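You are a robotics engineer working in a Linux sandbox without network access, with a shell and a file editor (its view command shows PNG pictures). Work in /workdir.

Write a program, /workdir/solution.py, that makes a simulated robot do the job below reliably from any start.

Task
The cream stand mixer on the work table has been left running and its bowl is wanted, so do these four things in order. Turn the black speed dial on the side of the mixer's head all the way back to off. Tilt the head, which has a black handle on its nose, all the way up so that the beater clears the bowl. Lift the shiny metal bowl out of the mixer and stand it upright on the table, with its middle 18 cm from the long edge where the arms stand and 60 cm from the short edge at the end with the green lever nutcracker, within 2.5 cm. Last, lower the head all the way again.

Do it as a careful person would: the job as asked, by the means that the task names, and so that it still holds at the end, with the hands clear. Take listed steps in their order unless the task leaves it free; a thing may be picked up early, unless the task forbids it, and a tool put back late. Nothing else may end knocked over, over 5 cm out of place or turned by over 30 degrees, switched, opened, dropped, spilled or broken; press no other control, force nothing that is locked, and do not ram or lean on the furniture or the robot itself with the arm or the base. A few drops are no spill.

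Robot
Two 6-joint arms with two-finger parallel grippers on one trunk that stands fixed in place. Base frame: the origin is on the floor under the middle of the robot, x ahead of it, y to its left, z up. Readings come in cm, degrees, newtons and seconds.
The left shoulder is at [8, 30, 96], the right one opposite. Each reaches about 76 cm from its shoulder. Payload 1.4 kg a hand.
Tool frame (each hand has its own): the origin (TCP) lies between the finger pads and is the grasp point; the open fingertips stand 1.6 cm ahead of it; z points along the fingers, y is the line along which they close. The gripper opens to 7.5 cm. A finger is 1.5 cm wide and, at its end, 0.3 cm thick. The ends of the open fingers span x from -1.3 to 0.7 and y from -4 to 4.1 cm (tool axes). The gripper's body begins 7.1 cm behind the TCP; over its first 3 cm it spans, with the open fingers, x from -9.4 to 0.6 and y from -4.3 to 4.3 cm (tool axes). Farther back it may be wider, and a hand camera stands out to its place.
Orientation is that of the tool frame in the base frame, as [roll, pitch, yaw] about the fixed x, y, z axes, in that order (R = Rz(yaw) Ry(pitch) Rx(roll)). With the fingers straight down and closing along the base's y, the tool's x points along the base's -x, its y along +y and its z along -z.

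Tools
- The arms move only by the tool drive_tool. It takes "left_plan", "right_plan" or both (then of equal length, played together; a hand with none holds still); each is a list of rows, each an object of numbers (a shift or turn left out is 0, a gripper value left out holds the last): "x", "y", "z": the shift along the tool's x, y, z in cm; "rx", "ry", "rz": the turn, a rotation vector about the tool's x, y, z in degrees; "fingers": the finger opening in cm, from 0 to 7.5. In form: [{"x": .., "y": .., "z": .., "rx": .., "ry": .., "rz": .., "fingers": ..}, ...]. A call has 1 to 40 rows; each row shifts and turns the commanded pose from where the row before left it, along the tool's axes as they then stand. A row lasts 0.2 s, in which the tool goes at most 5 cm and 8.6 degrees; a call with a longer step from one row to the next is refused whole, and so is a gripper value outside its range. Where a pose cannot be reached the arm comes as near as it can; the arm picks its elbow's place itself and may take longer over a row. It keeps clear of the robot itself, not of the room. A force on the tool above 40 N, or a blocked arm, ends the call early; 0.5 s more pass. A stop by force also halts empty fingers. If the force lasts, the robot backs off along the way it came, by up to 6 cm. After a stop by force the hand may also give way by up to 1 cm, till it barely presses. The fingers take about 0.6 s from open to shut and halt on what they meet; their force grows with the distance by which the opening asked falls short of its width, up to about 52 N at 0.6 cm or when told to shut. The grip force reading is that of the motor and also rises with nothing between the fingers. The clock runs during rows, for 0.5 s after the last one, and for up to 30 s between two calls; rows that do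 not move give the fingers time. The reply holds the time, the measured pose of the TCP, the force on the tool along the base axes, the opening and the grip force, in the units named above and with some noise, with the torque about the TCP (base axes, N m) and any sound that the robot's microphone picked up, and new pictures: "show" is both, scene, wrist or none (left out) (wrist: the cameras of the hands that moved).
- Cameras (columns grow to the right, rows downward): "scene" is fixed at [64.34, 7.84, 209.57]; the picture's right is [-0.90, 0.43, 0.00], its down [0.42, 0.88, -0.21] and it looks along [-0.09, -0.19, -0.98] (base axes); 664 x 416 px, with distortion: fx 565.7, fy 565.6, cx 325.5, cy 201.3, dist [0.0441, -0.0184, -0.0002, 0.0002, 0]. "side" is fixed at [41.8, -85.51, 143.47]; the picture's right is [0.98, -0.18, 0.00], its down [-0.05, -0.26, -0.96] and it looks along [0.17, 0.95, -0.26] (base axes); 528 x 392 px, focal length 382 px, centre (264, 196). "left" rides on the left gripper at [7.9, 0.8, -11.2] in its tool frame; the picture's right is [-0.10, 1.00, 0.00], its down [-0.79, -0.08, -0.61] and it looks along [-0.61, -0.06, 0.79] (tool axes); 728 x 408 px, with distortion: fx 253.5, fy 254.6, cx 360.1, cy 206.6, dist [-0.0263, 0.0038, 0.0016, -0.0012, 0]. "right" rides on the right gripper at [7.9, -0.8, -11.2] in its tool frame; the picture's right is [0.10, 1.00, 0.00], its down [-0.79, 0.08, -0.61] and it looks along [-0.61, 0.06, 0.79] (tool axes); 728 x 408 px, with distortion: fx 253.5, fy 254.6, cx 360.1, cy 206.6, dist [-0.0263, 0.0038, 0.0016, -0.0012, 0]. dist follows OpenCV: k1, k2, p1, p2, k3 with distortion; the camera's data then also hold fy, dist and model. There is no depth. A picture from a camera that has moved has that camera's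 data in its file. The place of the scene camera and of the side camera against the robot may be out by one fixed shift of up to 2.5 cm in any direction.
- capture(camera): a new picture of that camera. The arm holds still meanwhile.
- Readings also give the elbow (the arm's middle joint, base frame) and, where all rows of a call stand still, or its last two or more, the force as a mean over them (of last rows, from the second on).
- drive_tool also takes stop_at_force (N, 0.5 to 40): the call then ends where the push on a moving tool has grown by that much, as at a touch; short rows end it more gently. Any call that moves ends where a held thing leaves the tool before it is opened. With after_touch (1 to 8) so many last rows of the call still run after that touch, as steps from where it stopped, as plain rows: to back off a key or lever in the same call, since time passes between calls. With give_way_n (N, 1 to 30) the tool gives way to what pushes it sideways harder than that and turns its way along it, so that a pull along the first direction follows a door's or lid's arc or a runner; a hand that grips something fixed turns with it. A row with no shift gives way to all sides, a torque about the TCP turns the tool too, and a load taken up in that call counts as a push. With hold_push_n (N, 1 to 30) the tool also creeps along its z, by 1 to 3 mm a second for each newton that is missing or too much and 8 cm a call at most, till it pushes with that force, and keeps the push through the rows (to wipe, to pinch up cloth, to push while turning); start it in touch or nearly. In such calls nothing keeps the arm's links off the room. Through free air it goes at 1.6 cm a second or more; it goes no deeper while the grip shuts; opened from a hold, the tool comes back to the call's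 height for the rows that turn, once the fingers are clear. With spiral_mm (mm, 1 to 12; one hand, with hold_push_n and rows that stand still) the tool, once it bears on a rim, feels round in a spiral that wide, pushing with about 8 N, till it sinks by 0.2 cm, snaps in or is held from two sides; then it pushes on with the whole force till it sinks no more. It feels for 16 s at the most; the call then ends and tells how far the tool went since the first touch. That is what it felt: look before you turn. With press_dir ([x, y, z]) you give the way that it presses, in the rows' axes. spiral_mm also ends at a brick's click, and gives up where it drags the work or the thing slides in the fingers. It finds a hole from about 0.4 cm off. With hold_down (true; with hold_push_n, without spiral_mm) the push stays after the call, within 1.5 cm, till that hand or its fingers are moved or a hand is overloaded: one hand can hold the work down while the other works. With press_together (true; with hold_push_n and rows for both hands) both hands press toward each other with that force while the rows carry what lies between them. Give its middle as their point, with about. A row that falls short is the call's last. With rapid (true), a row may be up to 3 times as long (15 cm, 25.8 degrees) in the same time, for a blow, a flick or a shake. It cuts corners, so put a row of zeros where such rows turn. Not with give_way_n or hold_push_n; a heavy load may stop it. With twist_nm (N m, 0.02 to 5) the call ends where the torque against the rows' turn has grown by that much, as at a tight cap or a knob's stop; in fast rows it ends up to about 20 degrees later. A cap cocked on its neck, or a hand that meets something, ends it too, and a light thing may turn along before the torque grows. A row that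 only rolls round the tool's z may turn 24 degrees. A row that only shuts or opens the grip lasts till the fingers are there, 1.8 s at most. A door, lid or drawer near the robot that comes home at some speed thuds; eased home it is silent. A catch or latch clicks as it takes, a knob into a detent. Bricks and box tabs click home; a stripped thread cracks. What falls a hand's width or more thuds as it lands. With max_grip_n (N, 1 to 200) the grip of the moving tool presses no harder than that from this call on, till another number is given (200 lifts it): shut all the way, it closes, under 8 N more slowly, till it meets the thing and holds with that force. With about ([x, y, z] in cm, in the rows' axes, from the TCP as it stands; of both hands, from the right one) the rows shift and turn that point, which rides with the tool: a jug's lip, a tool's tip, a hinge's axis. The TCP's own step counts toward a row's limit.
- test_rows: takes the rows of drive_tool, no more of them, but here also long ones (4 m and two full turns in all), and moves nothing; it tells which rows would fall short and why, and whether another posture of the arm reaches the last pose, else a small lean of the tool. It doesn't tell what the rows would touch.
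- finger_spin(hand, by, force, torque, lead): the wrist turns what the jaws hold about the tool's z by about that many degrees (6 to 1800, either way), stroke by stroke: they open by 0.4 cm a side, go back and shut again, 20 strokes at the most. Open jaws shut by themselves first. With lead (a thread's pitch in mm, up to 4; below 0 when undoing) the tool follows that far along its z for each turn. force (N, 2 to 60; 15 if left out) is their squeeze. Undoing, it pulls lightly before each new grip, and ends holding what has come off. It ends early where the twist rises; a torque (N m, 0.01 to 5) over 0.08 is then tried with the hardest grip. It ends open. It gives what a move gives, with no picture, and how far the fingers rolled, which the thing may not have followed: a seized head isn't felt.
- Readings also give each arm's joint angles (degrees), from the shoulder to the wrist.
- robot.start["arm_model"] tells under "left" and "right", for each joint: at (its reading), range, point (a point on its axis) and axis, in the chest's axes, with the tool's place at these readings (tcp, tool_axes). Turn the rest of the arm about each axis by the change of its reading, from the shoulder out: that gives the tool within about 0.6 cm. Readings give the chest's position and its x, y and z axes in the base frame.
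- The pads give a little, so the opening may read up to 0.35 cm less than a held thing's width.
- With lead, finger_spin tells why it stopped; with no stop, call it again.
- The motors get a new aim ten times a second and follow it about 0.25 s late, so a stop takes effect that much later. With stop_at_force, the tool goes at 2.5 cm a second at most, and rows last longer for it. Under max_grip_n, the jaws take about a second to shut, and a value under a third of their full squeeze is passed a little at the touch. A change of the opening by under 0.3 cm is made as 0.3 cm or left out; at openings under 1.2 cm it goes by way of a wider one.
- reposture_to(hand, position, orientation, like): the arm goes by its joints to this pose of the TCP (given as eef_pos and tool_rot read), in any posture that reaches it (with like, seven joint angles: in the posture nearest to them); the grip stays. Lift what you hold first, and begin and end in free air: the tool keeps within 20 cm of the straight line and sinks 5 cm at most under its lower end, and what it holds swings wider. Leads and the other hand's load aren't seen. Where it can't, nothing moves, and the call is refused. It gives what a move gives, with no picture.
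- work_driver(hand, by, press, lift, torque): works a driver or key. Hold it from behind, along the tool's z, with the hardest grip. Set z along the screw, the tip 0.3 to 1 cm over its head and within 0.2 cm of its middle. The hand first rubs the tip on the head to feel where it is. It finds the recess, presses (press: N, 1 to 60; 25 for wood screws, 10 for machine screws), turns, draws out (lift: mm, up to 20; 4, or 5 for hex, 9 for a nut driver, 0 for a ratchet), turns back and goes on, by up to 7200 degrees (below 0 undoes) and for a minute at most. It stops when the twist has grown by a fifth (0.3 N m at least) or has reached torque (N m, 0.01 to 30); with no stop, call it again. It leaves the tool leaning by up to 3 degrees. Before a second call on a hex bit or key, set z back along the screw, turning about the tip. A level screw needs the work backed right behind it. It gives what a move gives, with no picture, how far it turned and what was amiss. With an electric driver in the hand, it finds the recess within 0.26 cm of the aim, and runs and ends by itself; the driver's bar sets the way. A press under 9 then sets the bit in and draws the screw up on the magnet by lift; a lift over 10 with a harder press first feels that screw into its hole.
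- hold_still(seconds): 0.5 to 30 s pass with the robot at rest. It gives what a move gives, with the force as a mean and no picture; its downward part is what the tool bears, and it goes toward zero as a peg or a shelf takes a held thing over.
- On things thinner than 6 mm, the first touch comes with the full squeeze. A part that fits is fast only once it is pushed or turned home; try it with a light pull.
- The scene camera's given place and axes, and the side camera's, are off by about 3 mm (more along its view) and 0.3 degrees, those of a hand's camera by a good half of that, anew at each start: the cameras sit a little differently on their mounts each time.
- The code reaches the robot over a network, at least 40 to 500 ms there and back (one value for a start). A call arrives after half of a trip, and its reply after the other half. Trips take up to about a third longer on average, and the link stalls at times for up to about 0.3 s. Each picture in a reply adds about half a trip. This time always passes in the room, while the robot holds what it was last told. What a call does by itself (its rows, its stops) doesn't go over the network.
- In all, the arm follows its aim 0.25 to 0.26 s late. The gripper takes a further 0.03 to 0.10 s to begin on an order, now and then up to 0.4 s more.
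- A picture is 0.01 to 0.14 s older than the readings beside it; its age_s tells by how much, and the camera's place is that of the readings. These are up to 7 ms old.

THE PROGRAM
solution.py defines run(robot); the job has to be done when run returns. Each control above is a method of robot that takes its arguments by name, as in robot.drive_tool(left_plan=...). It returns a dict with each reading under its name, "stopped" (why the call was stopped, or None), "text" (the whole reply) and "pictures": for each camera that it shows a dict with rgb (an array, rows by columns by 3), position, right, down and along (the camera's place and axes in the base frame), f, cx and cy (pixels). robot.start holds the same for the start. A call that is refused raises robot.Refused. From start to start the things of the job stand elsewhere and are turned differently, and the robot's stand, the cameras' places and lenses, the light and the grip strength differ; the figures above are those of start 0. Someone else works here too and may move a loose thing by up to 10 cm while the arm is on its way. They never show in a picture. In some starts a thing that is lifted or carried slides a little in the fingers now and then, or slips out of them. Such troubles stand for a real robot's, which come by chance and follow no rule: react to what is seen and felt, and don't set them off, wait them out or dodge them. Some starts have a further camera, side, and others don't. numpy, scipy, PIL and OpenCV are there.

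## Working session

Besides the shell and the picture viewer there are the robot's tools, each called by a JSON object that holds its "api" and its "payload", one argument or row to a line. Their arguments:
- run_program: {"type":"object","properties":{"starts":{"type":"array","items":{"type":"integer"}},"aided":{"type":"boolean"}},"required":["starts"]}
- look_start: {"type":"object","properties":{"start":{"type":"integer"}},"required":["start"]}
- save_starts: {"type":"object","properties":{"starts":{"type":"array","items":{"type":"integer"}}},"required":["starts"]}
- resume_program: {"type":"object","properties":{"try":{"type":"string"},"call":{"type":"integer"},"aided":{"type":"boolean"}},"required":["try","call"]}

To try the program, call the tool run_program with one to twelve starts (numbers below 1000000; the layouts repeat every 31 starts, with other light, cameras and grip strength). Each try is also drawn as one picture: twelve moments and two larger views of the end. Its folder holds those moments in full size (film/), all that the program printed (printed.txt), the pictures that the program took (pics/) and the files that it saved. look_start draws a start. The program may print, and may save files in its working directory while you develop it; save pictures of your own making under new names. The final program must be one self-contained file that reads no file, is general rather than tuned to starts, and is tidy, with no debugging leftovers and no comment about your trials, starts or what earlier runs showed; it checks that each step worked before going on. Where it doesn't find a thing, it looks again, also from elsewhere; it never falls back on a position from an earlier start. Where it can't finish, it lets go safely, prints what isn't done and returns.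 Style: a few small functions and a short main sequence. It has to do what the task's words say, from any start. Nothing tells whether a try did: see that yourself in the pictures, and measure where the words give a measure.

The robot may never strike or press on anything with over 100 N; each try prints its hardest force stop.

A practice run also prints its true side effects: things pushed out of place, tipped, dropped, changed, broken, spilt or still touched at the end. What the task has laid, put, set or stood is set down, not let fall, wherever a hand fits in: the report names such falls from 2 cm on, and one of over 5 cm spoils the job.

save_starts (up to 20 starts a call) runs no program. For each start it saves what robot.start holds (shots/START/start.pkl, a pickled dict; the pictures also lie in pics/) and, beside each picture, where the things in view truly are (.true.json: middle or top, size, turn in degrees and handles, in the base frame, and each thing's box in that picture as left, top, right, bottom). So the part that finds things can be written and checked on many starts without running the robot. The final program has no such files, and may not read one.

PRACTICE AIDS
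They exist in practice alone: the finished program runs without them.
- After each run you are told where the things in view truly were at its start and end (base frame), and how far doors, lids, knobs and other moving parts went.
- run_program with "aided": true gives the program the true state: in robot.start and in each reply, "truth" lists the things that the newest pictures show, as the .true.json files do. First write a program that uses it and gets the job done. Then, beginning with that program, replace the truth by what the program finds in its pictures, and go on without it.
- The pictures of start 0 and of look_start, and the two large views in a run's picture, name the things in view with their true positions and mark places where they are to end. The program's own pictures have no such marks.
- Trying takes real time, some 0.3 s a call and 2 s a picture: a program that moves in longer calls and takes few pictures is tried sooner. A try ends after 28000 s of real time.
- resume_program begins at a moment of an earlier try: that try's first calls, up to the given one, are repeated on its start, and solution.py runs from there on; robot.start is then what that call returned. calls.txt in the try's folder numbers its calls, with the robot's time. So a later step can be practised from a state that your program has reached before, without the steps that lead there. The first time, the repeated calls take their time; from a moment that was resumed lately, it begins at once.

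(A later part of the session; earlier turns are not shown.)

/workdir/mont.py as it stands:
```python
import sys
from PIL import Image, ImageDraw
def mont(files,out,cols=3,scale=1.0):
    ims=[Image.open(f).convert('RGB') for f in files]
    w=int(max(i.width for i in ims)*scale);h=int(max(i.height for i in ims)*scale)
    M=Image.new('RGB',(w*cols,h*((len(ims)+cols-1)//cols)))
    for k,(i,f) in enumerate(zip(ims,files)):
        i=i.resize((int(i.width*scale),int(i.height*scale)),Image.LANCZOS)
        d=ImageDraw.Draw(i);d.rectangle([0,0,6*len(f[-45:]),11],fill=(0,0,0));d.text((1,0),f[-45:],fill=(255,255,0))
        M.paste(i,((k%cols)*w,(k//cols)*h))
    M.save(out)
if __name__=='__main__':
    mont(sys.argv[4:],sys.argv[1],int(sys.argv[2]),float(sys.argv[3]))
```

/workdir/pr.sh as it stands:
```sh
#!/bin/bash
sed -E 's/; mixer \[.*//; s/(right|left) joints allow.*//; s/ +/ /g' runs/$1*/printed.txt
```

```bash
cd /workdir; sed -i 's#printed.txt$#printed.txt | grep -v "^ *$"#' pr.sh; ./pr.sh 007 | tail -28; ls runs/007*/pics/*.png | xargs -n1 basename | tr '\n' ' ';  python3 mont.py tmp/m.png 2 1 $(ls runs/007*/pics/*left.png | tail -3) $(ls runs/007*/pics/*right.png | tail -6 | sed -n '1p;6p') $(ls runs/007*/pics/*side.png | tail -1)
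```

```text
 match 21 -> [ 64.34 -13.93 78.07] d [ 0.25 -0.13 0.06] [-0.6 0. 0. ] fit 0.247
 [11] r 84.2 at [ 58.67 -23.22 92.4 ] err [ 1.84 -0.62 -0.88] [ 0.5 -0.7 -3.5] F [-4.9 -1.8 0. ] [ 0.03 -0.03 0.12] w 5.51 q [-2, 28, 102, -4, 50, -28] 
 [12] r 85.3 at [ 57.39 -22.05 93.54] err [ 3. -0.38 -0.9 ] [-0.3 -2.8 -3.3] F [ 7.1 -1.1 -0.6] [-0.08 -0.09 0.01] w 5.51 q [-2, 26, 102, -2, 48, -24] 
 [13] r 86.1 at [ 56.38 -22.11 93.52] err [ 2.91 -0.08 -0.96] [ 0.2 -2.3 -3.6] F [ 4. -0.5 -1.7] [ 0.02 -0.03 -0.04] w 5.51 q [-2, 24, 104, 0, 48, -26] 
 [14] r 87.1 at [ 57.03 -22.38 94.45] err [ 2.49 0.02 -1.43] [-0. -1.3 -3.3] F [ 2.7 1.2 -2. ] [-0.01 0.04 -0.13] w 5.51 q [-2, 25, 102, 2, 48, -27] 
 [15] pic right dial 0.0; head 49.9; bowl [63.5, -15.4, 91.6] yaw -133.0 tilt 0 foot 84.1
 match 21 -> [ 64.86 -14.03 78.23] d [ 0.52 -0.1 0.17] [ 0.6 -0.9 -0.9] fit 0.199
TCP [-0.11 11.81 15.95]
 [16] r 90.5 at [ 57.06 -22.53 94.53] err [ 2.52 -0.13 -1.35] [-0.1 -1.3 -3.5] F [-0.4 1. 0.3] [ 0.15 0.06 -0.14] w 0.9 q [-2, 25, 101, 2, 48, -27] 
 [17] pic right dial 0.0; head 49.9; bowl [63.3, -15.4, 91.6] yaw -136.0 tilt 0 foot 84.0
 match 21 -> [ 64.8 -14.19 78.37] d [-0.05 -0.16 0.14] [-0.6 0.7 0.5] fit 0.233
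 [18] r 92.8 at [ 56.73 -22.55 94.82] err [ 2.27 -0.16 -2.54] [-0.2 -0. -3.6] F [-1.1 1.1 -4. ] [ 0.09 -0.08 -0.14] w 0.86 q [-2, 24, 100, 4, 48, -27] 
 [19] pic side dial 0.0; head 49.9; bowl [63.0, -15.5, 91.7] yaw -136.0 tilt 1 foot 83.9
 [20] r 93.9 at [ 56.5 -22.61 95.24] err [ 1.78 -0.24 -3.31] [-0.4 1.9 -3.6] F [ 0.7 0.6 -5. ] [ 0.05 -0.04 0.03] w 0.86 q [-2, 24, 100, 6, 48, -28] 
 [21] pic side dial 0.0; head 49.9; bowl [62.6, -15.6, 91.8] yaw -136.0 tilt 2 foot 83.8
 [22] r 94.8 at [ 56.66 -22.57 95.61] err [ 1.41 -0.27 -3.71] [-0.3 3.4 -3.8] F [ 4.8 0.2 -1.3] [-0.11 0.23 0. ] w 0.86 q [-2, 23, 99, 6, 48, -27] 
 [23] pic side dial 0.0; head 49.9; bowl [62.6, -15.6, 91.9] yaw -136.0 tilt 4 foot 83.6
 [24] r 95.7 at [ 56.71 -22.56 95.64] err [ 1.08 -0.29 -4.11] [-0.4 4.7 -3.9] F [-1.1 0.3 -5.3] [-0.03 0.23 -0.07] w 0.86 q [-2, 24, 99, 6, 48, -28] 
 [25] pic side dial 0.0; head 49.9; bowl [62.6, -15.6, 91.9] yaw -136.0 tilt 4 foot 83.6
 [26] r 96.5 at [ 56.93 -22.55 95.91] err [ 0.99 -0.31 -4.23] [-0.4 5.2 -3.9] F [-1.6 1.6 -4.7] [-0.09 0.29 -0.02] w 0.86 q [-2, 24, 99, 5, 48, -28] 
 [27] pic side dial 0.0; head 49.9; bowl [62.7, -15.6, 92.0] yaw -135.0 tilt 5 foot 83.5
 [28] r 97.4 at [ 57.04 -22.51 96.02] err [ 0.98 -0.29 -4.25] [-0.3 5.1 -3.9] F [ 2.9 0.4 -4.2] [-0.13 0.28 -0.03] w 0.86 q [-2, 23, 99, 5, 48, -27] 
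 [29] pic side dial 0.0; head 49.9; bowl [62.7, -15.7, 92.1] yaw -135.0 tilt 6 foot 83.4
 [30] r 98.2 at [ 57.05 -22.51 96.02] err [ 0.97 -0.27 -4.26] [-0.2 5. -3.9] F [-0.5 -0.2 -3.9] [-0.1 0.28 -0.06] w 0.86 q [-2, 24, 99, 5, 48, -27] 
 [31] pic side dial 0.0; head 49.9; bowl [62.7, -15.7, 92.1] yaw -135.0 tilt 6 foot 83.4
 [32] pic right dial 0.0; head 49.9; bowl [62.7, -15.7, 92.1] yaw -135.0 tilt 6 foot 83.4
 [33] pic left dial 0.0; head 49.9; bowl [62.7, -15.7, 92.1] yaw -135.0 tilt 6 foot 83.4
 [35] pic right dial 0.0; head 49.9; bowl [62.7, -15.7, 92.1] yaw -135.0 tilt 6 foot 83.4
081_left.png 083_left.png 086_right.png 088_right.png 094_right.png 097_right.png 099_side.png 101_side.png 103_side.png 106_side.png 108_side.png 110_side.png 112_side.png 113_right.png 114_left.png 117_right.png 
```

View /workdir/tmp/m.png

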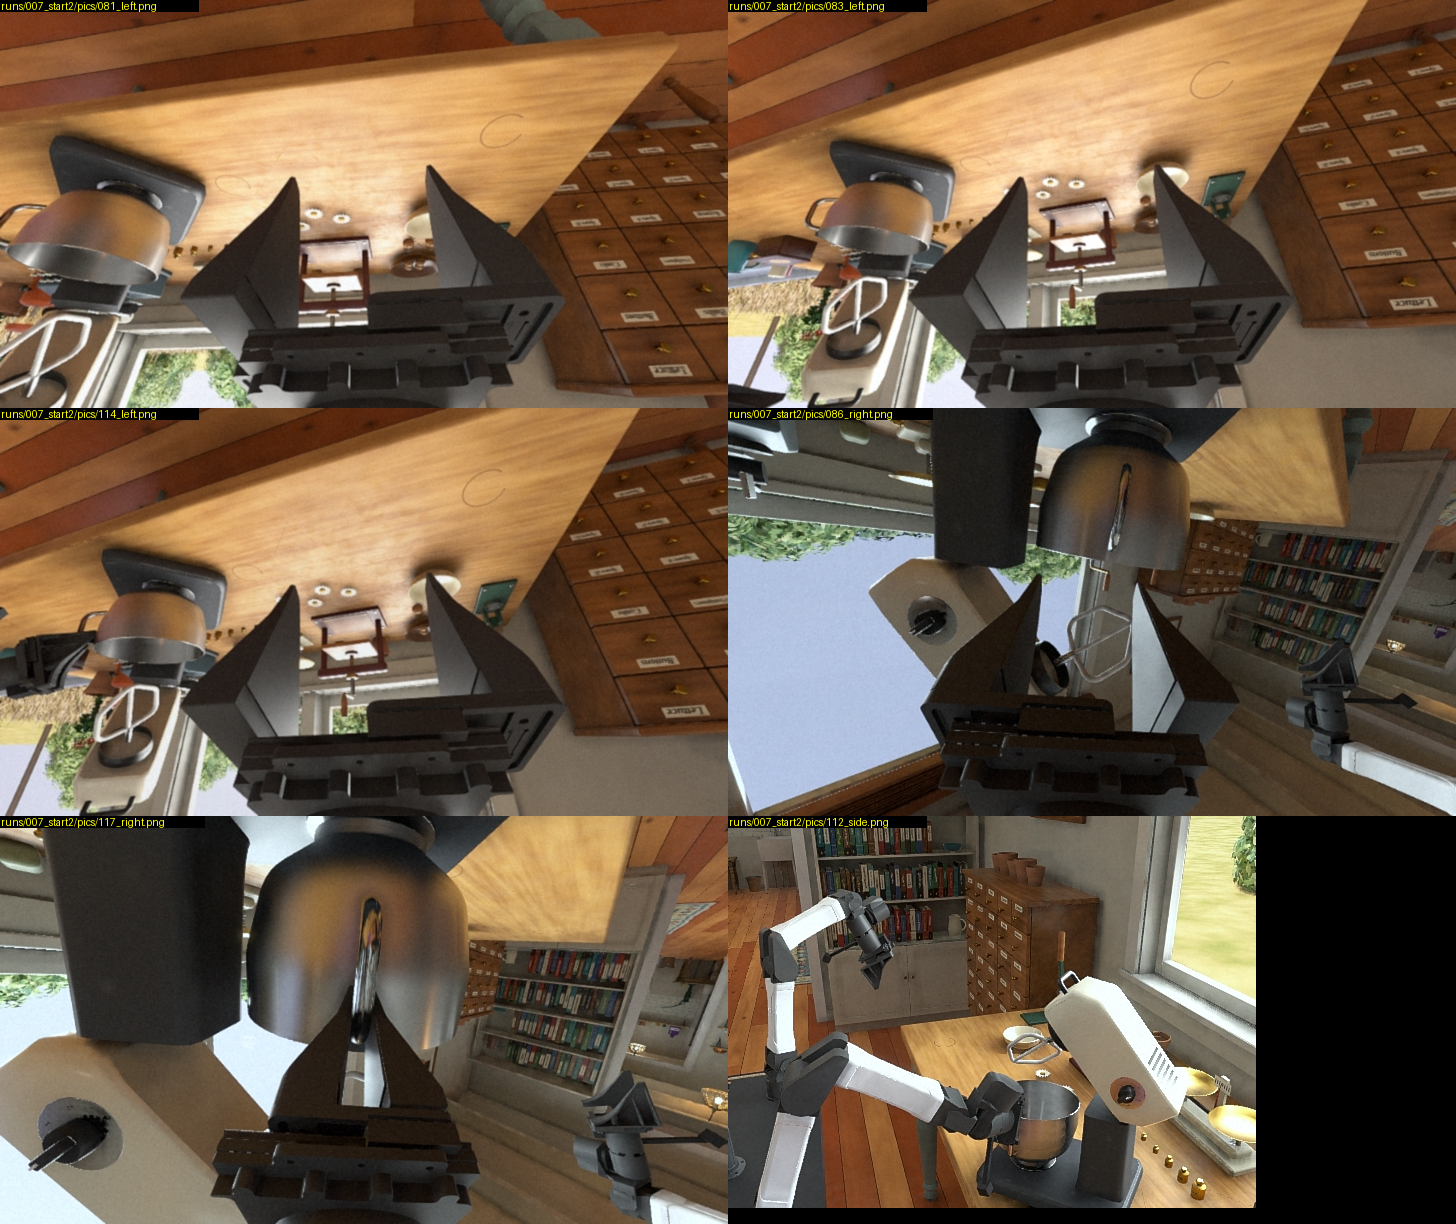

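```bash
cd /workdir && ls && cat src/a_vision.py && cat src/b_arm.py && cat src/dbg.py && cat body.py
```

```text
body.py
cal.pkl
cal.py
kin.py
lib0.py
mont.py
pics
pr.sh
runs
shots
solution.py
src
start0
summ.py
t1.py
t2.py
t3.py
t4.py
tmp
view.py
"""Switch a stand mixer off, tilt its head up, stand its bowl on the table and lower the head.

The arms' readings are some degrees off and their joints are soft, so each grip is aimed
by matching the mixer's outline in the hand's own camera. Lengths are in cm, angles in
degrees, and poses are 4 x 4 matrices.
"""
import cv2
import numpy as np
from numpy.linalg import inv, norm
from scipy.linalg import expm, logm
from scipy.spatial import ConvexHull
from scipy.spatial.transform import Rotation

X, Y, Z = np.eye(3)
RANDOM = np.random.default_rng(0)

# The mixer's frame: origin on the table under the bowl, x to the nose, y to the dial's side.
HINGE = np.array([-20.4, 0, 23.2])
DIAL = np.array([-15.5, 0, 28.8])
TILT_UP = 50
SEAT_HEIGHT = 4.05
TABLE_HEIGHT = 80


class Failure(Exception):
    """A step could not be done."""


# ---------------------------------------------------------------- poses

def shift(vector):
    pose = np.eye(4)
    pose[:3, 3] = vector
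    return pose


def turn(vector, about=(0, 0, 0)):
    """The turn by a rotation vector about a point."""
    pose = np.eye(4)
    pose[:3, :3] = Rotation.from_rotvec(vector, degrees=True).as_matrix()
    return shift(about) @ pose @ inv(shift(about))


def tool(position, yaw, dip, roll=0):
    """A hand that points along yaw, dip below the level; at roll 0 its camera is underneath."""
    return shift(position) @ turn(yaw * Z) @ turn((90 + dip) * Y) @ turn(roll * Z)


def rotation_of(pose):
    return Rotation.from_matrix(pose[:3, :3]).as_rotvec(degrees=True)


def apply(pose, points):
    return np.asarray(points) @ pose[:3, :3].T + pose[:3, 3]


def placed(pose, solids):
    return [apply(pose, solid) for solid in solids]


# ---------------------------------------------------------------- shapes: lists of convex solids

def slab(x0, x1, half_width, radius, z):
    """A level rectangle with rounded corners."""
    corner = [(radius * (1 - np.cos(a)), radius * (1 - np.sin(a))) for a in np.radians([0, 30, 60, 90])]
    return np.array([(x, side * (half_width - dy), z)
                     for dx, dy in corner for x in (x0 + dx, x1 - dx) for side in (1, -1)])


def box(xs, ys, zs):
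    return np.array([(x, y, z) for x in xs for y in ys for z in zs], float)


def lathe(*profile):
    """A solid that is round about z, from pairs of radius and height."""
    return np.array([(r * np.cos(a), r * np.sin(a), z)
                     for r, z in profile for a in np.radians(range(0, 360, 9))])


def wire(radius, *points):
    ball = np.array([radius * v / norm(v) for v in box(*[(-1, 0, 1)] * 3) if v.any()])
    return [np.vstack([a + ball, b + ball]) for a, b in zip(points, points[1:])]


def tilted(tilt):
    return turn(-tilt * Y, HINGE)


def dialled(angle):
    """The dial's frame: z points out of the head, y lies along the fin."""
    return shift(DIAL) @ turn(-90 * X) @ turn(-angle * Z)


STAND = [np.vstack([slab(-22.9, -12.4, 5.6, 1.8, 3.45), slab(-22.25, -12.8, 5.45, 1.8, 22.4)]),
         np.vstack([box((-24.4, 10.4), (-9.8, 9.8), (0.9, 2.05)), box((-21.7, 7.7), (-12.5, 12.5), (0.9, 2.05)),
                    box((-23.4, 9.4), (-8.8, 8.8), [3.45]), box((-20.7, 6.7), (-11.5, 11.5), [3.45])])]
SHELL = np.vstack([slab(23.4, 30.9, 4.95, 0.7, 6.9), slab(22.95, 31.55, 5.9, 1.05, 6.15),
                   slab(22.9, 34.85, 6.25, 1, 1.95), slab(22.85, 34.95, 6.25, 1.15, -19.8),
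                   slab(25.7, 34.75, 6, 0.95, -22.9), slab(27.1, 34.5, 4.7, 0.3, -24)])[:, ::-1]
VENTS = [box((x - 0.31, x + 0.31), (-4, 4), (34.85, 34.9)) for x in np.linspace(-19.92, -12.87, 6)]
HEAD = [SHELL, *VENTS, lathe((4.27, 20.6), (4.27, 24)),
        *wire(0.52, (6, 3.4, 28.8), (9.6, 3.35, 28.8), (9.6, -3.35, 28.8), (6, -3.4, 28.8)),
        *placed(dialled(0), [lathe((3.43, 6.15), (3.43, 6.25)), lathe((1.48, 6.2), (1.48, 7.6))])]
FIN = [box((-0.4, 0.4), (-1.41, 1.41), (7.6, 8.85))]
BOWL = [lathe((5.25, 1.45), (7.3, 2.95), (8.8, 4.95), (9.6, 7.95), (10, 10.95), (10, 15.05)),
        *wire(0.55, (0, 9.5, 13.25), (0, 11.9, 13.25), (0, 13, 12.1), (0, 13, 7.7), (0, 11.9, 6.55), (0, 8.5, 6.55))]


def gripper(opening):
    finger = np.vstack([box((1, -1.5), (-0.25, 0.6), [1.9]), box((0.4, -6), (-0.4, 3.5), [-6.4]), [(0.7, 2, -3)]])
    finger = finger + opening / 2 * Y
    return [finger, finger * (1, -1, 1), box((0.6, -9.4), (-5, 5), (-6.2, -12))]


# ---------------------------------------------------------------- seeing

class View:
    """A picture without distortion, with its edges sorted by direction."""
    DIRECTIONS = 12

    def __init__(self, picture, screens=()):
        self.screens = list(screens)
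        self.pose = shift(picture["position"])
        self.pose[:3, :3] = Rotation.from_matrix(np.c_[picture["right"], picture["down"], picture["along"]]).as_matrix()
        self.lens = np.array([[picture["f"], 0, picture["cx"]],
                              [0, picture.get("fy", picture["f"]), picture["cy"]], [0, 0, 1]])
        self.size = picture["rgb"].shape[1::-1]
        maps = cv2.initUndistortRectifyMap(self.lens, np.array(picture.get("dist", [0] * 5), float), None,
                                           self.lens, self.size, cv2.CV_32F)
        self.image = cv2.remap(np.sqrt(picture["rgb"].astype(np.float32) + 4), *maps, cv2.INTER_CUBIC,
                               borderMode=cv2.BORDER_REPLICATE)
        smooth = cv2.GaussianBlur(self.image, (0, 0), 0.9)
        across, down = cv2.Sobel(smooth, -1, 1, 0) / 8, cv2.Sobel(smooth, -1, 0, 1) / 8
        power = (across ** 2 + down ** 2).sum(2) + 1e-6
        peak = cv2.dilate(power, np.ones((5, 5)))
        ridge = power / peak * np.sqrt(peak) / (np.sqrt(peak) + 0.25) * peak / (peak + 0.01)
        self.edges = [np.float32(ridge * (((across * np.cos(a) + down * np.sin(a)) ** 2).sum(2) / power) ** 6)
                      for a in np.arange(self.DIRECTIONS) * np.pi / self.DIRECTIONS]

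    def pixels(self, points):
        local = apply(inv(self.pose), points) @ self.lens.T
        return np.float32(local[..., :2] / np.maximum(local[..., 2:], 0.1))

    def outline(self, solids, screens=()):
        """Points along the solids' visible outlines, and the direction of the edge at each."""
        eye, ends = self.pose[:3, 3], []
        for solid in solids:
            faces = np.sort(ConvexHull(np.vstack([solid, eye])).simplices)
            ends.extend(solid[faces[faces[:, 2] == len(solid), :2]])
        a, b = np.swapaxes(ends, 0, 1)
        lengths = norm(np.cross(a - eye, b - eye), axis=1) / norm(a - eye, axis=1) / norm(b - eye, axis=1)
        run = np.r_[0, np.cumsum(lengths) * self.lens[0, 0]]
        part, index = np.modf(np.interp(np.arange(0.5, run[-1], max(1, run[-1] / 700)), run, range(len(run))))
        a, b = a[index.astype(int)], b[index.astype(int)]
        points = a + part[:, None] * (b - a)
        pixels = self.pixels(points)
        seen = ((pixels > 3) & (pixels < np.array(self.size) - 4)).all(1)
        for solid in [*solids, *screens, *self.screens]:
            planes = ConvexHull(solid - eye).equations
            slope = (points - eye) @ planes[:, :3].T + 1e-9
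            cuts = -(planes[:, 3] + 0.03) / slope
            leaves = np.minimum(np.where(slope > 0, cuts, 1).min(1), 1 - 0.5 / norm(points - eye, axis=1))
            seen &= np.where(slope < 0, cuts, 0).max(1) > leaves
        along = self.pixels(points + 0.1 * (b - a)) - pixels
        direction = np.round(np.arctan2(along[:, 0], -along[:, 1]) / np.pi * self.DIRECTIONS) % self.DIRECTIONS
        return points[seen], direction[seen].astype(int)

    def match(self, solids, pose, freedoms, screens=()):
        """The pose near the given one where the outline lies on edges best, and how well (0 to 1).

        Each freedom is a motion of the size by which the given pose may be wrong.
        """
        twists = np.array([logm(motion).real for motion in freedoms])
        best, spread = np.zeros((1, len(twists))), np.eye(len(twists))
        for blur, counts in ((5, (5000, 1500, 1500)), (2.5, (800,) * 4), (1.2, (400,) * 6), (0.5, (200,) * 8)):
            motion = expm(np.tensordot(best[0], twists, 1))
            points, direction = self.outline(placed(motion @ pose, solids), screens)
            if len(points) < 15:
                return pose, 0
            slopes = np.array([(self.pixels(points + 0.01 * apply(twist, points)) - self.pixels(points)) / 0.01
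                               for twist in twists]).reshape(len(twists), -1)
            local = inv(np.eye(len(twists)) * 4 + slopes @ slopes.T / len(points) / (0.6 * blur) ** 2)
            points = apply(inv(motion), points)
            maps = [cv2.GaussianBlur(edge, (0, 0), blur) - cv2.blur(edge, (31, 31)) for edge in self.edges]
            for count in counts:
                tries = best[RANDOM.integers(len(best), size=count)]
                tries = np.vstack([best, tries + RANDOM.multivariate_normal(0 * best[0], spread, count)])
                motions = expm(np.tensordot(tries, twists, 1))
                pixels = self.pixels(points @ motions[:, :3, :3].swapaxes(1, 2) + motions[:, None, :3, 3])
                fit = sum(cv2.remap(maps[d], np.ascontiguousarray(pixels[:, direction == d]), None, cv2.INTER_LINEAR).sum(1)
                          for d in set(direction)) * np.hypot(1, blur) / len(points)
                order = np.argsort(0.002 * (tries ** 2).sum(1) - fit)[:count // 25]
                best, spread = tries[order], local
        return expm(np.tensordot(best.mean(0), twists, 1)) @ pose, fit[order[0]]


def loose(about, length, angle, axes=(X, Y, Z)):
    """Freedoms to shift every way, and to turn about the axes through a point."""
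    return [shift(length * axis) for axis in (X, Y, Z)] + [turn(angle * axis, about) for axis in axes]


# ---------------------------------------------------------------- moving

class Arm:
    """One arm: its commanded pose and its latest readings."""
    STICTION = np.array([0.12, 0.55, 0, 0.38, 0.2, 0.2, 0.1])  # degrees by which each joint stops short
    SOFTNESS = 33 / np.array([80, 80, 80, 80, 10, 10, 10])  # degrees that each gives way, per N cm / degree
    LEAST_ELBOW = 23

    def __init__(self, robot, hand):
        self.robot, self.hand, self.reply = robot, hand, robot.start
        self.model = robot.start["arm_model"][hand]
        self.command = self.pose

    def reading(self, name):
        return np.array(self.reply[f"{self.hand}_{name}"])

    @property
    def pose(self):
        pose = shift(self.reading("eef_pos"))
        pose[:3, :3] = Rotation.from_euler("xyz", self.reading("tool_rot"), degrees=True).as_matrix()
        return pose

    @property
    def opening(self):
        return self.reading("gripper_width")

    def kinematics(self, joints):
        """The tool's pose at these joint angles, and how it shifts and turns for a degree of each."""
        chain, axes = shift(self.robot.start["chest position"]), []
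        for angle, point, axis in zip(joints - self.model["at"], self.model["point"], np.array(self.model["axis"])):
            axes.append((apply(chain, point), chain[:3, :3] @ axis))
            chain = chain @ turn(angle * axis, point)
        end = shift(self.model["tcp"])
        end[:3, :3] = Rotation.from_matrix(np.transpose(self.model["tool_axes"])).as_matrix()
        pose = chain @ end
        return pose, np.array([[*np.radians(np.cross(axis, pose[:3, 3] - point)), *axis] for point, axis in axes]).T

    def joints_for(self, goal):
        """The joint angles that come nearest to a pose; its place counts more than its orientation."""
        joints, weights = self.reading("joint angles"), np.repeat([1, 0.15], 3)
        low, high = np.transpose(self.model["range"])
        margin = np.minimum(1.5, high - low)
        low[3] = self.LEAST_ELBOW - margin[3]
        for _ in range(60):
            pose, slopes = self.kinematics(joints)
            miss = weights * np.r_[goal[:3, 3] - pose[:3, 3], rotation_of(goal @ inv(pose))]
            slopes = weights[:, None] * slopes
            slopes *= np.where(miss @ slopes > 0, joints < high - margin, joints > low + margin)
            step = np.linalg.solve(slopes.T @ slopes + 1e-4 * (1 + 20 * norm(miss)) * np.eye(len(joints)), miss @ slopes)
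            joints = np.clip(joints + step / max(1, abs(step).max() / 15), low + margin, high - margin)
            if abs(step).max() < 0.02:
                break
        return joints

    def drive(self, rows, **options):
        self.reply = self.robot.drive_tool(**{f"{self.hand}_plan": rows}, **options)

    def move(self, *poses, pace=1.0, **options):
        """Lead the commanded pose through the poses in straight lines, as near as the arm reaches."""
        rows = []
        for pose in poses:
            goal = self.kinematics(self.joints_for(pose))[0]
            way, swing = goal[:3, 3] - self.command[:3, 3], rotation_of(inv(self.command) @ goal)
            count = int(max(norm(way) / 3.5, norm(swing) / 8) / pace) + 1
            for _ in range(count):
                step = way @ self.command[:3, :3] / count
                rows.append(dict(zip(("x", "y", "z", "rx", "ry", "rz"), np.r_[step, swing / count].tolist())))
                self.command = self.command @ shift(step) @ turn(swing / count)
        for first in range(0, len(rows), 40):
            self.drive(rows[first:first + 40], **options)
            if self.reply["stopped"]:
                self.command = self.pose
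                return

    def settle(self, goal, tolerance=0.2):
        """Lead each joint past its goal by as much as its friction holds it back."""
        wanted = self.joints_for(goal)
        for attempt in range(4):
            joints = self.joints_for(self.pose)
            lead, way = self.joints_for(self.command) - joints, np.sign(wanted - joints)
            past = way * np.maximum(self.STICTION, way * lead if attempt else 0)
            self.move(self.kinematics(wanted + np.where(abs(wanted - joints) > 0.12, past, lead))[0], pace=0.35)
            if norm((self.pose - goal)[:3, 3]) < tolerance:
                return

    def grip(self, opening, force=200):
        self.drive([{"fingers": opening}, {}], max_grip_n=force)

    def view(self):
        picture = self.robot.capture(camera=self.hand)["pictures"][self.hand]
        return View(picture, placed(self.pose, gripper(self.opening)))


# ---- debug
import pickle,time
np.set_printoptions(precision=2,suppress=True,linewidth=200)
LOG=[]
def _tr(r):
    o=[]
    for t in r.get('truth',[]):
        n=t['name']
        if n.endswith('dial'): o.append(f"dial {t['now']}")
        if n.endswith('r head'): o.append(f"head {t['now']}")
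        if n=='mixer bowl': o.append(f"bowl {t['centre']} yaw {t['yaw']} tilt {t['tilt']} foot {t['foot_top_z'][0]}")
        if n=='stand mixer': o.append(f"mixer {t['centre']} {t['yaw']} {t['tilt']}")
    return '; '.join(o)
class Spy:
    def __init__(s,robot):
        s._r=robot;s.start=robot.start;s.Refused=robot.Refused;s.last=robot.start;s.n=0
        for c in robot.start.get('pictures',{}): s._log(c,robot.start)
    def _log(s,c,r):
        with open('log.pk','ab') as f: pickle.dump((s.n,c,dict(pictures={c:r['pictures'][c]},truth=r.get('truth',[])),{k:v for k,v in s.last.items() if k not in('pictures',)}),f)
    def capture(s,camera):
        r=s._r.capture(camera=camera);s.n+=1;s._log(camera,r)
        print(f'  [{s.n}] pic',camera,_tr(r));return r
    def __getattr__(s,k):
        def f(**a):
            r=getattr(s._r,k)(**a);s.n+=1
            if 'right_eef_pos' in r: s.last=r
            return r
        return f
_drive=Arm.drive
def _d(s,rows,**k):
    _drive(s,rows,**k);r=s.reply;p=s.pose
    print(f'  [{s.robot.n}]',s.hand[0],r['t'],'at',p[:3,3],'err',p[:3,3]-s.command[:3,3],rotation_of(p@inv(s.command)).round(1),'F',s.reading('force'),s.reading('wrist_torque'),'w',s.opening,'q',[round(x) for i,x in enumerate(s.reading('joint angles')) if i!=2],r['stopped'] or '',*[l for l in r['text'].split('\n') if not l.startswith(('left_','right_','chest','t:'))])
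Arm.drive=_d
_match=View.match
def _m(s,solids,pose,*a,**k):
    F,sc=_match(s,solids,pose,*a,**k);print('    match',len(solids),'->',F[:3,3],'d',F[:3,3]-pose[:3,3],rotation_of(F@inv(pose)).round(1),'fit',round(float(sc),3));return F,sc
View.match=_m
_run=run
def run(robot): _run(Spy(robot))
_run2=run
def run(robot):
    try: _run2(robot)
    finally: print('\n'*3000,end='')
def mixer_solids(tilt=0,bowl=True):
    return STAND+placed(tilted(tilt),HEAD)+(placed(shift(SEAT_HEIGHT*Z),BOWL) if bowl else [])
def run(robot):
    if 'arm_model' not in robot.start: robot.start['arm_model']=pickle.load(open('/workdir/shots/2/start.pkl','rb'))['arm_model']
    M=shift([64.9,-14.7,78.3])@turn(135*Z)
    A=Arm(robot,'right');L=Arm(robot,'left')
    def look(M,k=1,tilt=50):
        v=A.view();return v.match(mixer_solids(tilt),M,loose(v.pose[:3,3],1.5*k,3*k))[0],v
    A.grip(5.5);A.move(A.pose@shift(-9*Z))
    L.move(tool([38,36,108],0,70));L.view()
    L.move(tool([36,42,112],-10,65));L.view()
    g=tool([0,12.2,15],-90,25)
    A.move(M@g@shift(-14*Z));M,v=look(M)
    A.move(M@g@shift(-5*Z));M,v=look(M,.4)
    A.settle(M@g);M,v=look(M,.3);print('TCP',(inv(M)@A.pose)[:3,3])
    A.grip(0);M,v=look(M,.3)
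    G=A.pose
    for i in range(7):
        goal=shift(1.5*Z)@G
        A.move(A.kinematics(A.joints_for(A.command)+A.joints_for(goal)-A.joints_for(A.pose))[0],pace=.3);robot.capture(camera='side')
    A.view();L.view()
    robot.hold_still(seconds=10);A.view()
```

```bash
cd /workdir && cat pr.sh t3.py t4.py kin.py view.py mont.py summ.py; ls runs; ls runs/007_start2
```

```text
#!/bin/bash
sed -E 's/; mixer \[.*//; s/(right|left) joints allow.*//; s/ +/ /g' runs/$1*/printed.txt | grep -v "^ *$"
import sys,time,pickle,json;sys.path.insert(0,'src')
from a_vision import *
np.set_printoptions(precision=2,suppress=True,linewidth=170)
def true_mixer(s):
    T={t['name']:t for t in json.load(open(f'shots/{s%31}/pics/000_scene.true.json'))['things']}
    return shift(np.r_[np.array(T['stand mixer head']['pivot'][:2])+[-14.4,14.4],80])@turn(135*Z)
def rd(r,h):
    p=shift(r[h+'_eef_pos']);p[:3,:3]=Rotation.from_euler('xyz',r[h+'_tool_rot'],degrees=True).as_matrix();return p
if __name__=='__main__':
  S=STAND+HEAD+placed(shift(SEAT_HEIGHT*Z),BOWL)
  for run,s,sel in(('003_start0',0,[0,2,3,4,5,8,9,10,11,12,13,16]),('004_start2',2,[0,1,2,4,7,8,9,22,23,24])):
    L=pickle.load(open(f'runs/{run}/log.pkl','rb'));M=true_mixer(s)
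    for k in sel:
        tag,cam,r,last=L[k]
        if cam not in('left','right'): continue
        T=rd(last,cam);t=time.time();v=View(r['pictures'][cam],placed(T,gripper(last[cam+'_gripper_width'])));out=[]
        for i in range(4):
            G=shift(RANDOM.normal(0,1.3,3))@M
            F,sc=v.match(S,G,loose(v.pose[:3,3],1.5,3));E=M@inv(F)
            out.append(np.r_[apply(E,T[:3,3])-T[:3,3],rotation_of(E),sc])
        print(run,k,np.median(out,0),np.ptp(out,0),round((time.time()-t)/4,2))
exec(open('src/a_vision.py').read()+open('src/b_arm.py').read())
import pickle,re
np.set_printoptions(precision=2,suppress=True,linewidth=170)
class R: start=pickle.load(open('shots/2/start.pkl','rb'))
A=Arm(R,'right')
L=[];f=open('runs/005_start2/log.pk','rb')
while 1:
    try:L.append(pickle.load(f))
    except EOFError:break
lines=open('runs/005_start2/printed.txt').read()
for n,c,r,last in L:
    if n in(47,49,51,53,55,57,59,61):
        A.reply=last;m=re.search(r'\[%d\] r .*err \[(.*?)\] \[(.*?)\]'%(n-1),lines);e,ro=[np.array(x.split(),float) for x in m.groups()]
        p=A.pose;cmd=p.copy();cmd[:3,:3]=turn(-ro)[:3,:3]@p[:3,:3];cmd[:3,3]-=e
        q=A.joints_for(p);dq=A.joints_for(cmd)-q;J=A.kinematics(q)[1]
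        tau=-(np.degrees(J[:3]).T/100@A.reading('force')+J[3:].T@A.reading('wrist_torque'))
        print(n,dq,tau,tau/np.radians(dq+1e-9))
print((J[:3]*A.SOFTNESS)@J[:3].T)
import numpy as np, pickle
from scipy.spatial.transform import Rotation as Rot
from scipy.optimize import least_squares
class Kin:
    def __init__(s,m,chest=(0,0,96)):
        s.at=np.array(m['at']);s.rng=np.array(m['range']);s.pt=np.array(m['point'])+chest;s.ax=np.array(m['axis'])
        s.tcp=np.array(m['tcp'])+chest;s.R=np.array(m['tool_axes']).T
        s.free=[0,1,3,4,5,6]
    def fk(s,q,pts=False):
        R=np.eye(3);t=np.zeros(3);P=[]
        for i in s.free:
            P.append(R@s.pt[i]+t)
            r=Rot.from_rotvec(s.ax[i]/np.linalg.norm(s.ax[i])*np.radians(q[i]-s.at[i])).as_matrix()
            t=t+R@(s.pt[i]-r@s.pt[i]);R=R@r
        if pts: return R@s.tcp+t,R@s.R,np.array(P)
        return R@s.tcp+t,R@s.R
    def ik(s,p,R,q0=None):
        q0=s.at.copy() if q0 is None else np.array(q0,float)
        def f(x):
            q=q0.copy();q[s.free]=x;pp,RR=s.fk(q)
            return np.r_[pp-p,30*Rot.from_matrix(RR.T@R).as_rotvec()]
        lo,hi=s.rng[s.free].T
        r=least_squares(f,np.clip(q0[s.free],lo+.1,hi-.1),bounds=(lo,hi))
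        q=q0.copy();q[s.free]=r.x
        return q,np.linalg.norm(r.fun)
def frame(z,x):
    z=np.array(z,float);z/=np.linalg.norm(z);x=np.array(x,float);x=x-z*(x@z);x/=np.linalg.norm(x)
    return np.c_[x,np.cross(z,x),z]
def aim(yaw,pitch,roll=0):
    "z heads along yaw, pitch below the horizontal; roll 0: camera underneath"
    R=Rot.from_euler('ZY',[yaw,pitch],degrees=True).as_matrix()@frame([1,0,0],[0,0,-1])
    return R@Rot.from_euler('z',roll,degrees=True).as_matrix()
d=pickle.load(open('/workdir/shots/0/start.pkl','rb'))
K={h:Kin(d['arm_model'][h]) for h in('left','right')}
import numpy as np,cv2,pickle
from PIL import Image
def Rc(c): 
    u,_,v=np.linalg.svd(np.c_[c['right'],c['down'],c['along']]);return u@v
def proj(c,P):
    q=(np.asarray(P,float)-c['position'])@Rc(c)
    x,y=q[...,0]/q[...,2],q[...,1]/q[...,2]
    k1,k2,p1,p2,k3=c.get('dist',[0]*5);r=x*x+y*y;s=1+r*(k1+r*(k2+r*k3))
    return np.stack([c['cx']+c['f']*(x*s+2*p1*x*y+p2*(r+2*x*x)),c['cy']+c.get('fy',c['f'])*(y*s+2*p2*x*y+p1*(r+2*y*y))],-1)
def ortho(c,o,e1,e2,r1,r2,s,gamma=.7):
    a,b=np.meshgrid(np.arange(r1[0],r1[1],1/s),np.arange(r2[1],r2[0],-1/s))
    uv=proj(c,o+a[...,None]*e1+b[...,None]*e2).astype(np.float32)
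    im=cv2.remap(c['rgb'],uv[...,0],uv[...,1],cv2.INTER_CUBIC);im=(255*(im/255)**gamma).astype(np.uint8)
    for i in range(int(r1[0])+1,int(r1[1])):
        for j in range(int(r2[0])+1,int(r2[1])):
            if i%2==0 and j%2==0: cv2.circle(im,(int((i-r1[0])*s),int((r2[1]-j)*s)),1+(i%10==0 and j%10==0),(0,255,0),-1)
        if i%4==0: cv2.putText(im,str(i),(int((i-r1[0])*s)-8,12),0,.4,(0,255,255))
    for j in range(int(r2[0])+1,int(r2[1])):
        if j%4==0: cv2.putText(im,str(j),(0,int((r2[1]-j)*s)+4),0,.4,(0,255,255))
    return im
import sys
from PIL import Image, ImageDraw
def mont(files,out,cols=3,scale=1.0):
    ims=[Image.open(f).convert('RGB') for f in files]
    w=int(max(i.width for i in ims)*scale);h=int(max(i.height for i in ims)*scale)
    M=Image.new('RGB',(w*cols,h*((len(ims)+cols-1)//cols)))
    for k,(i,f) in enumerate(zip(ims,files)):
        i=i.resize((int(i.width*scale),int(i.height*scale)),Image.LANCZOS)
        d=ImageDraw.Draw(i);d.rectangle([0,0,6*len(f[-45:]),11],fill=(0,0,0));d.text((1,0),f[-45:],fill=(255,255,0))
        M.paste(i,((k%cols)*w,(k//cols)*h))
    M.save(out)
if __name__=='__main__':
    mont(sys.argv[4:],sys.argv[1],int(sys.argv[2]),float(sys.argv[3]))
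import json,glob,pickle,sys,numpy as np,os
for s in sorted(int(x) for x in os.listdir('shots')):
    d=pickle.load(open(f'shots/{s}/start.pkl','rb'))
    T={}
    for f in glob.glob(f'shots/{s}/pics/*.true.json'):
        for t in json.load(open(f))['things']: T[t['name']]=t
    m=T['stand mixer'];b=T['mixer bowl'];h=T['stand mixer head'];di=T.get('stand mixer speed dial',{});tb=T.get('work table',dict(top=0,size=0,yaw=0))
    print(s,list(d['pictures']),'chest',d['chest position'],'L',d['left_eef_pos'],'scene',d['pictures']['scene']['position'],d['pictures']['scene']['f'],d['pictures']['scene']['rgb'].shape)
    print('   mixer',m['centre'],m['size'],m['yaw'],'bowl',b['centre'],b['size'],b['yaw'],b['foot_top_z'],b['handles'])
    print('   head',h['pivot'],h['handles'],h['shut_open'],'dial',di.get('centre'),di.get('axis'),di.get('now'),di.get('shut_open'),'table',tb['top'],tb['size'],tb['yaw'],[k for k in T if 'mixer' not in k and 'table' not in k])
003_start0
004_start2
005_start2
006_start5
007_start2
calls.txt
film
film.png
log.pk
pics
printed.txt
solution.py
```

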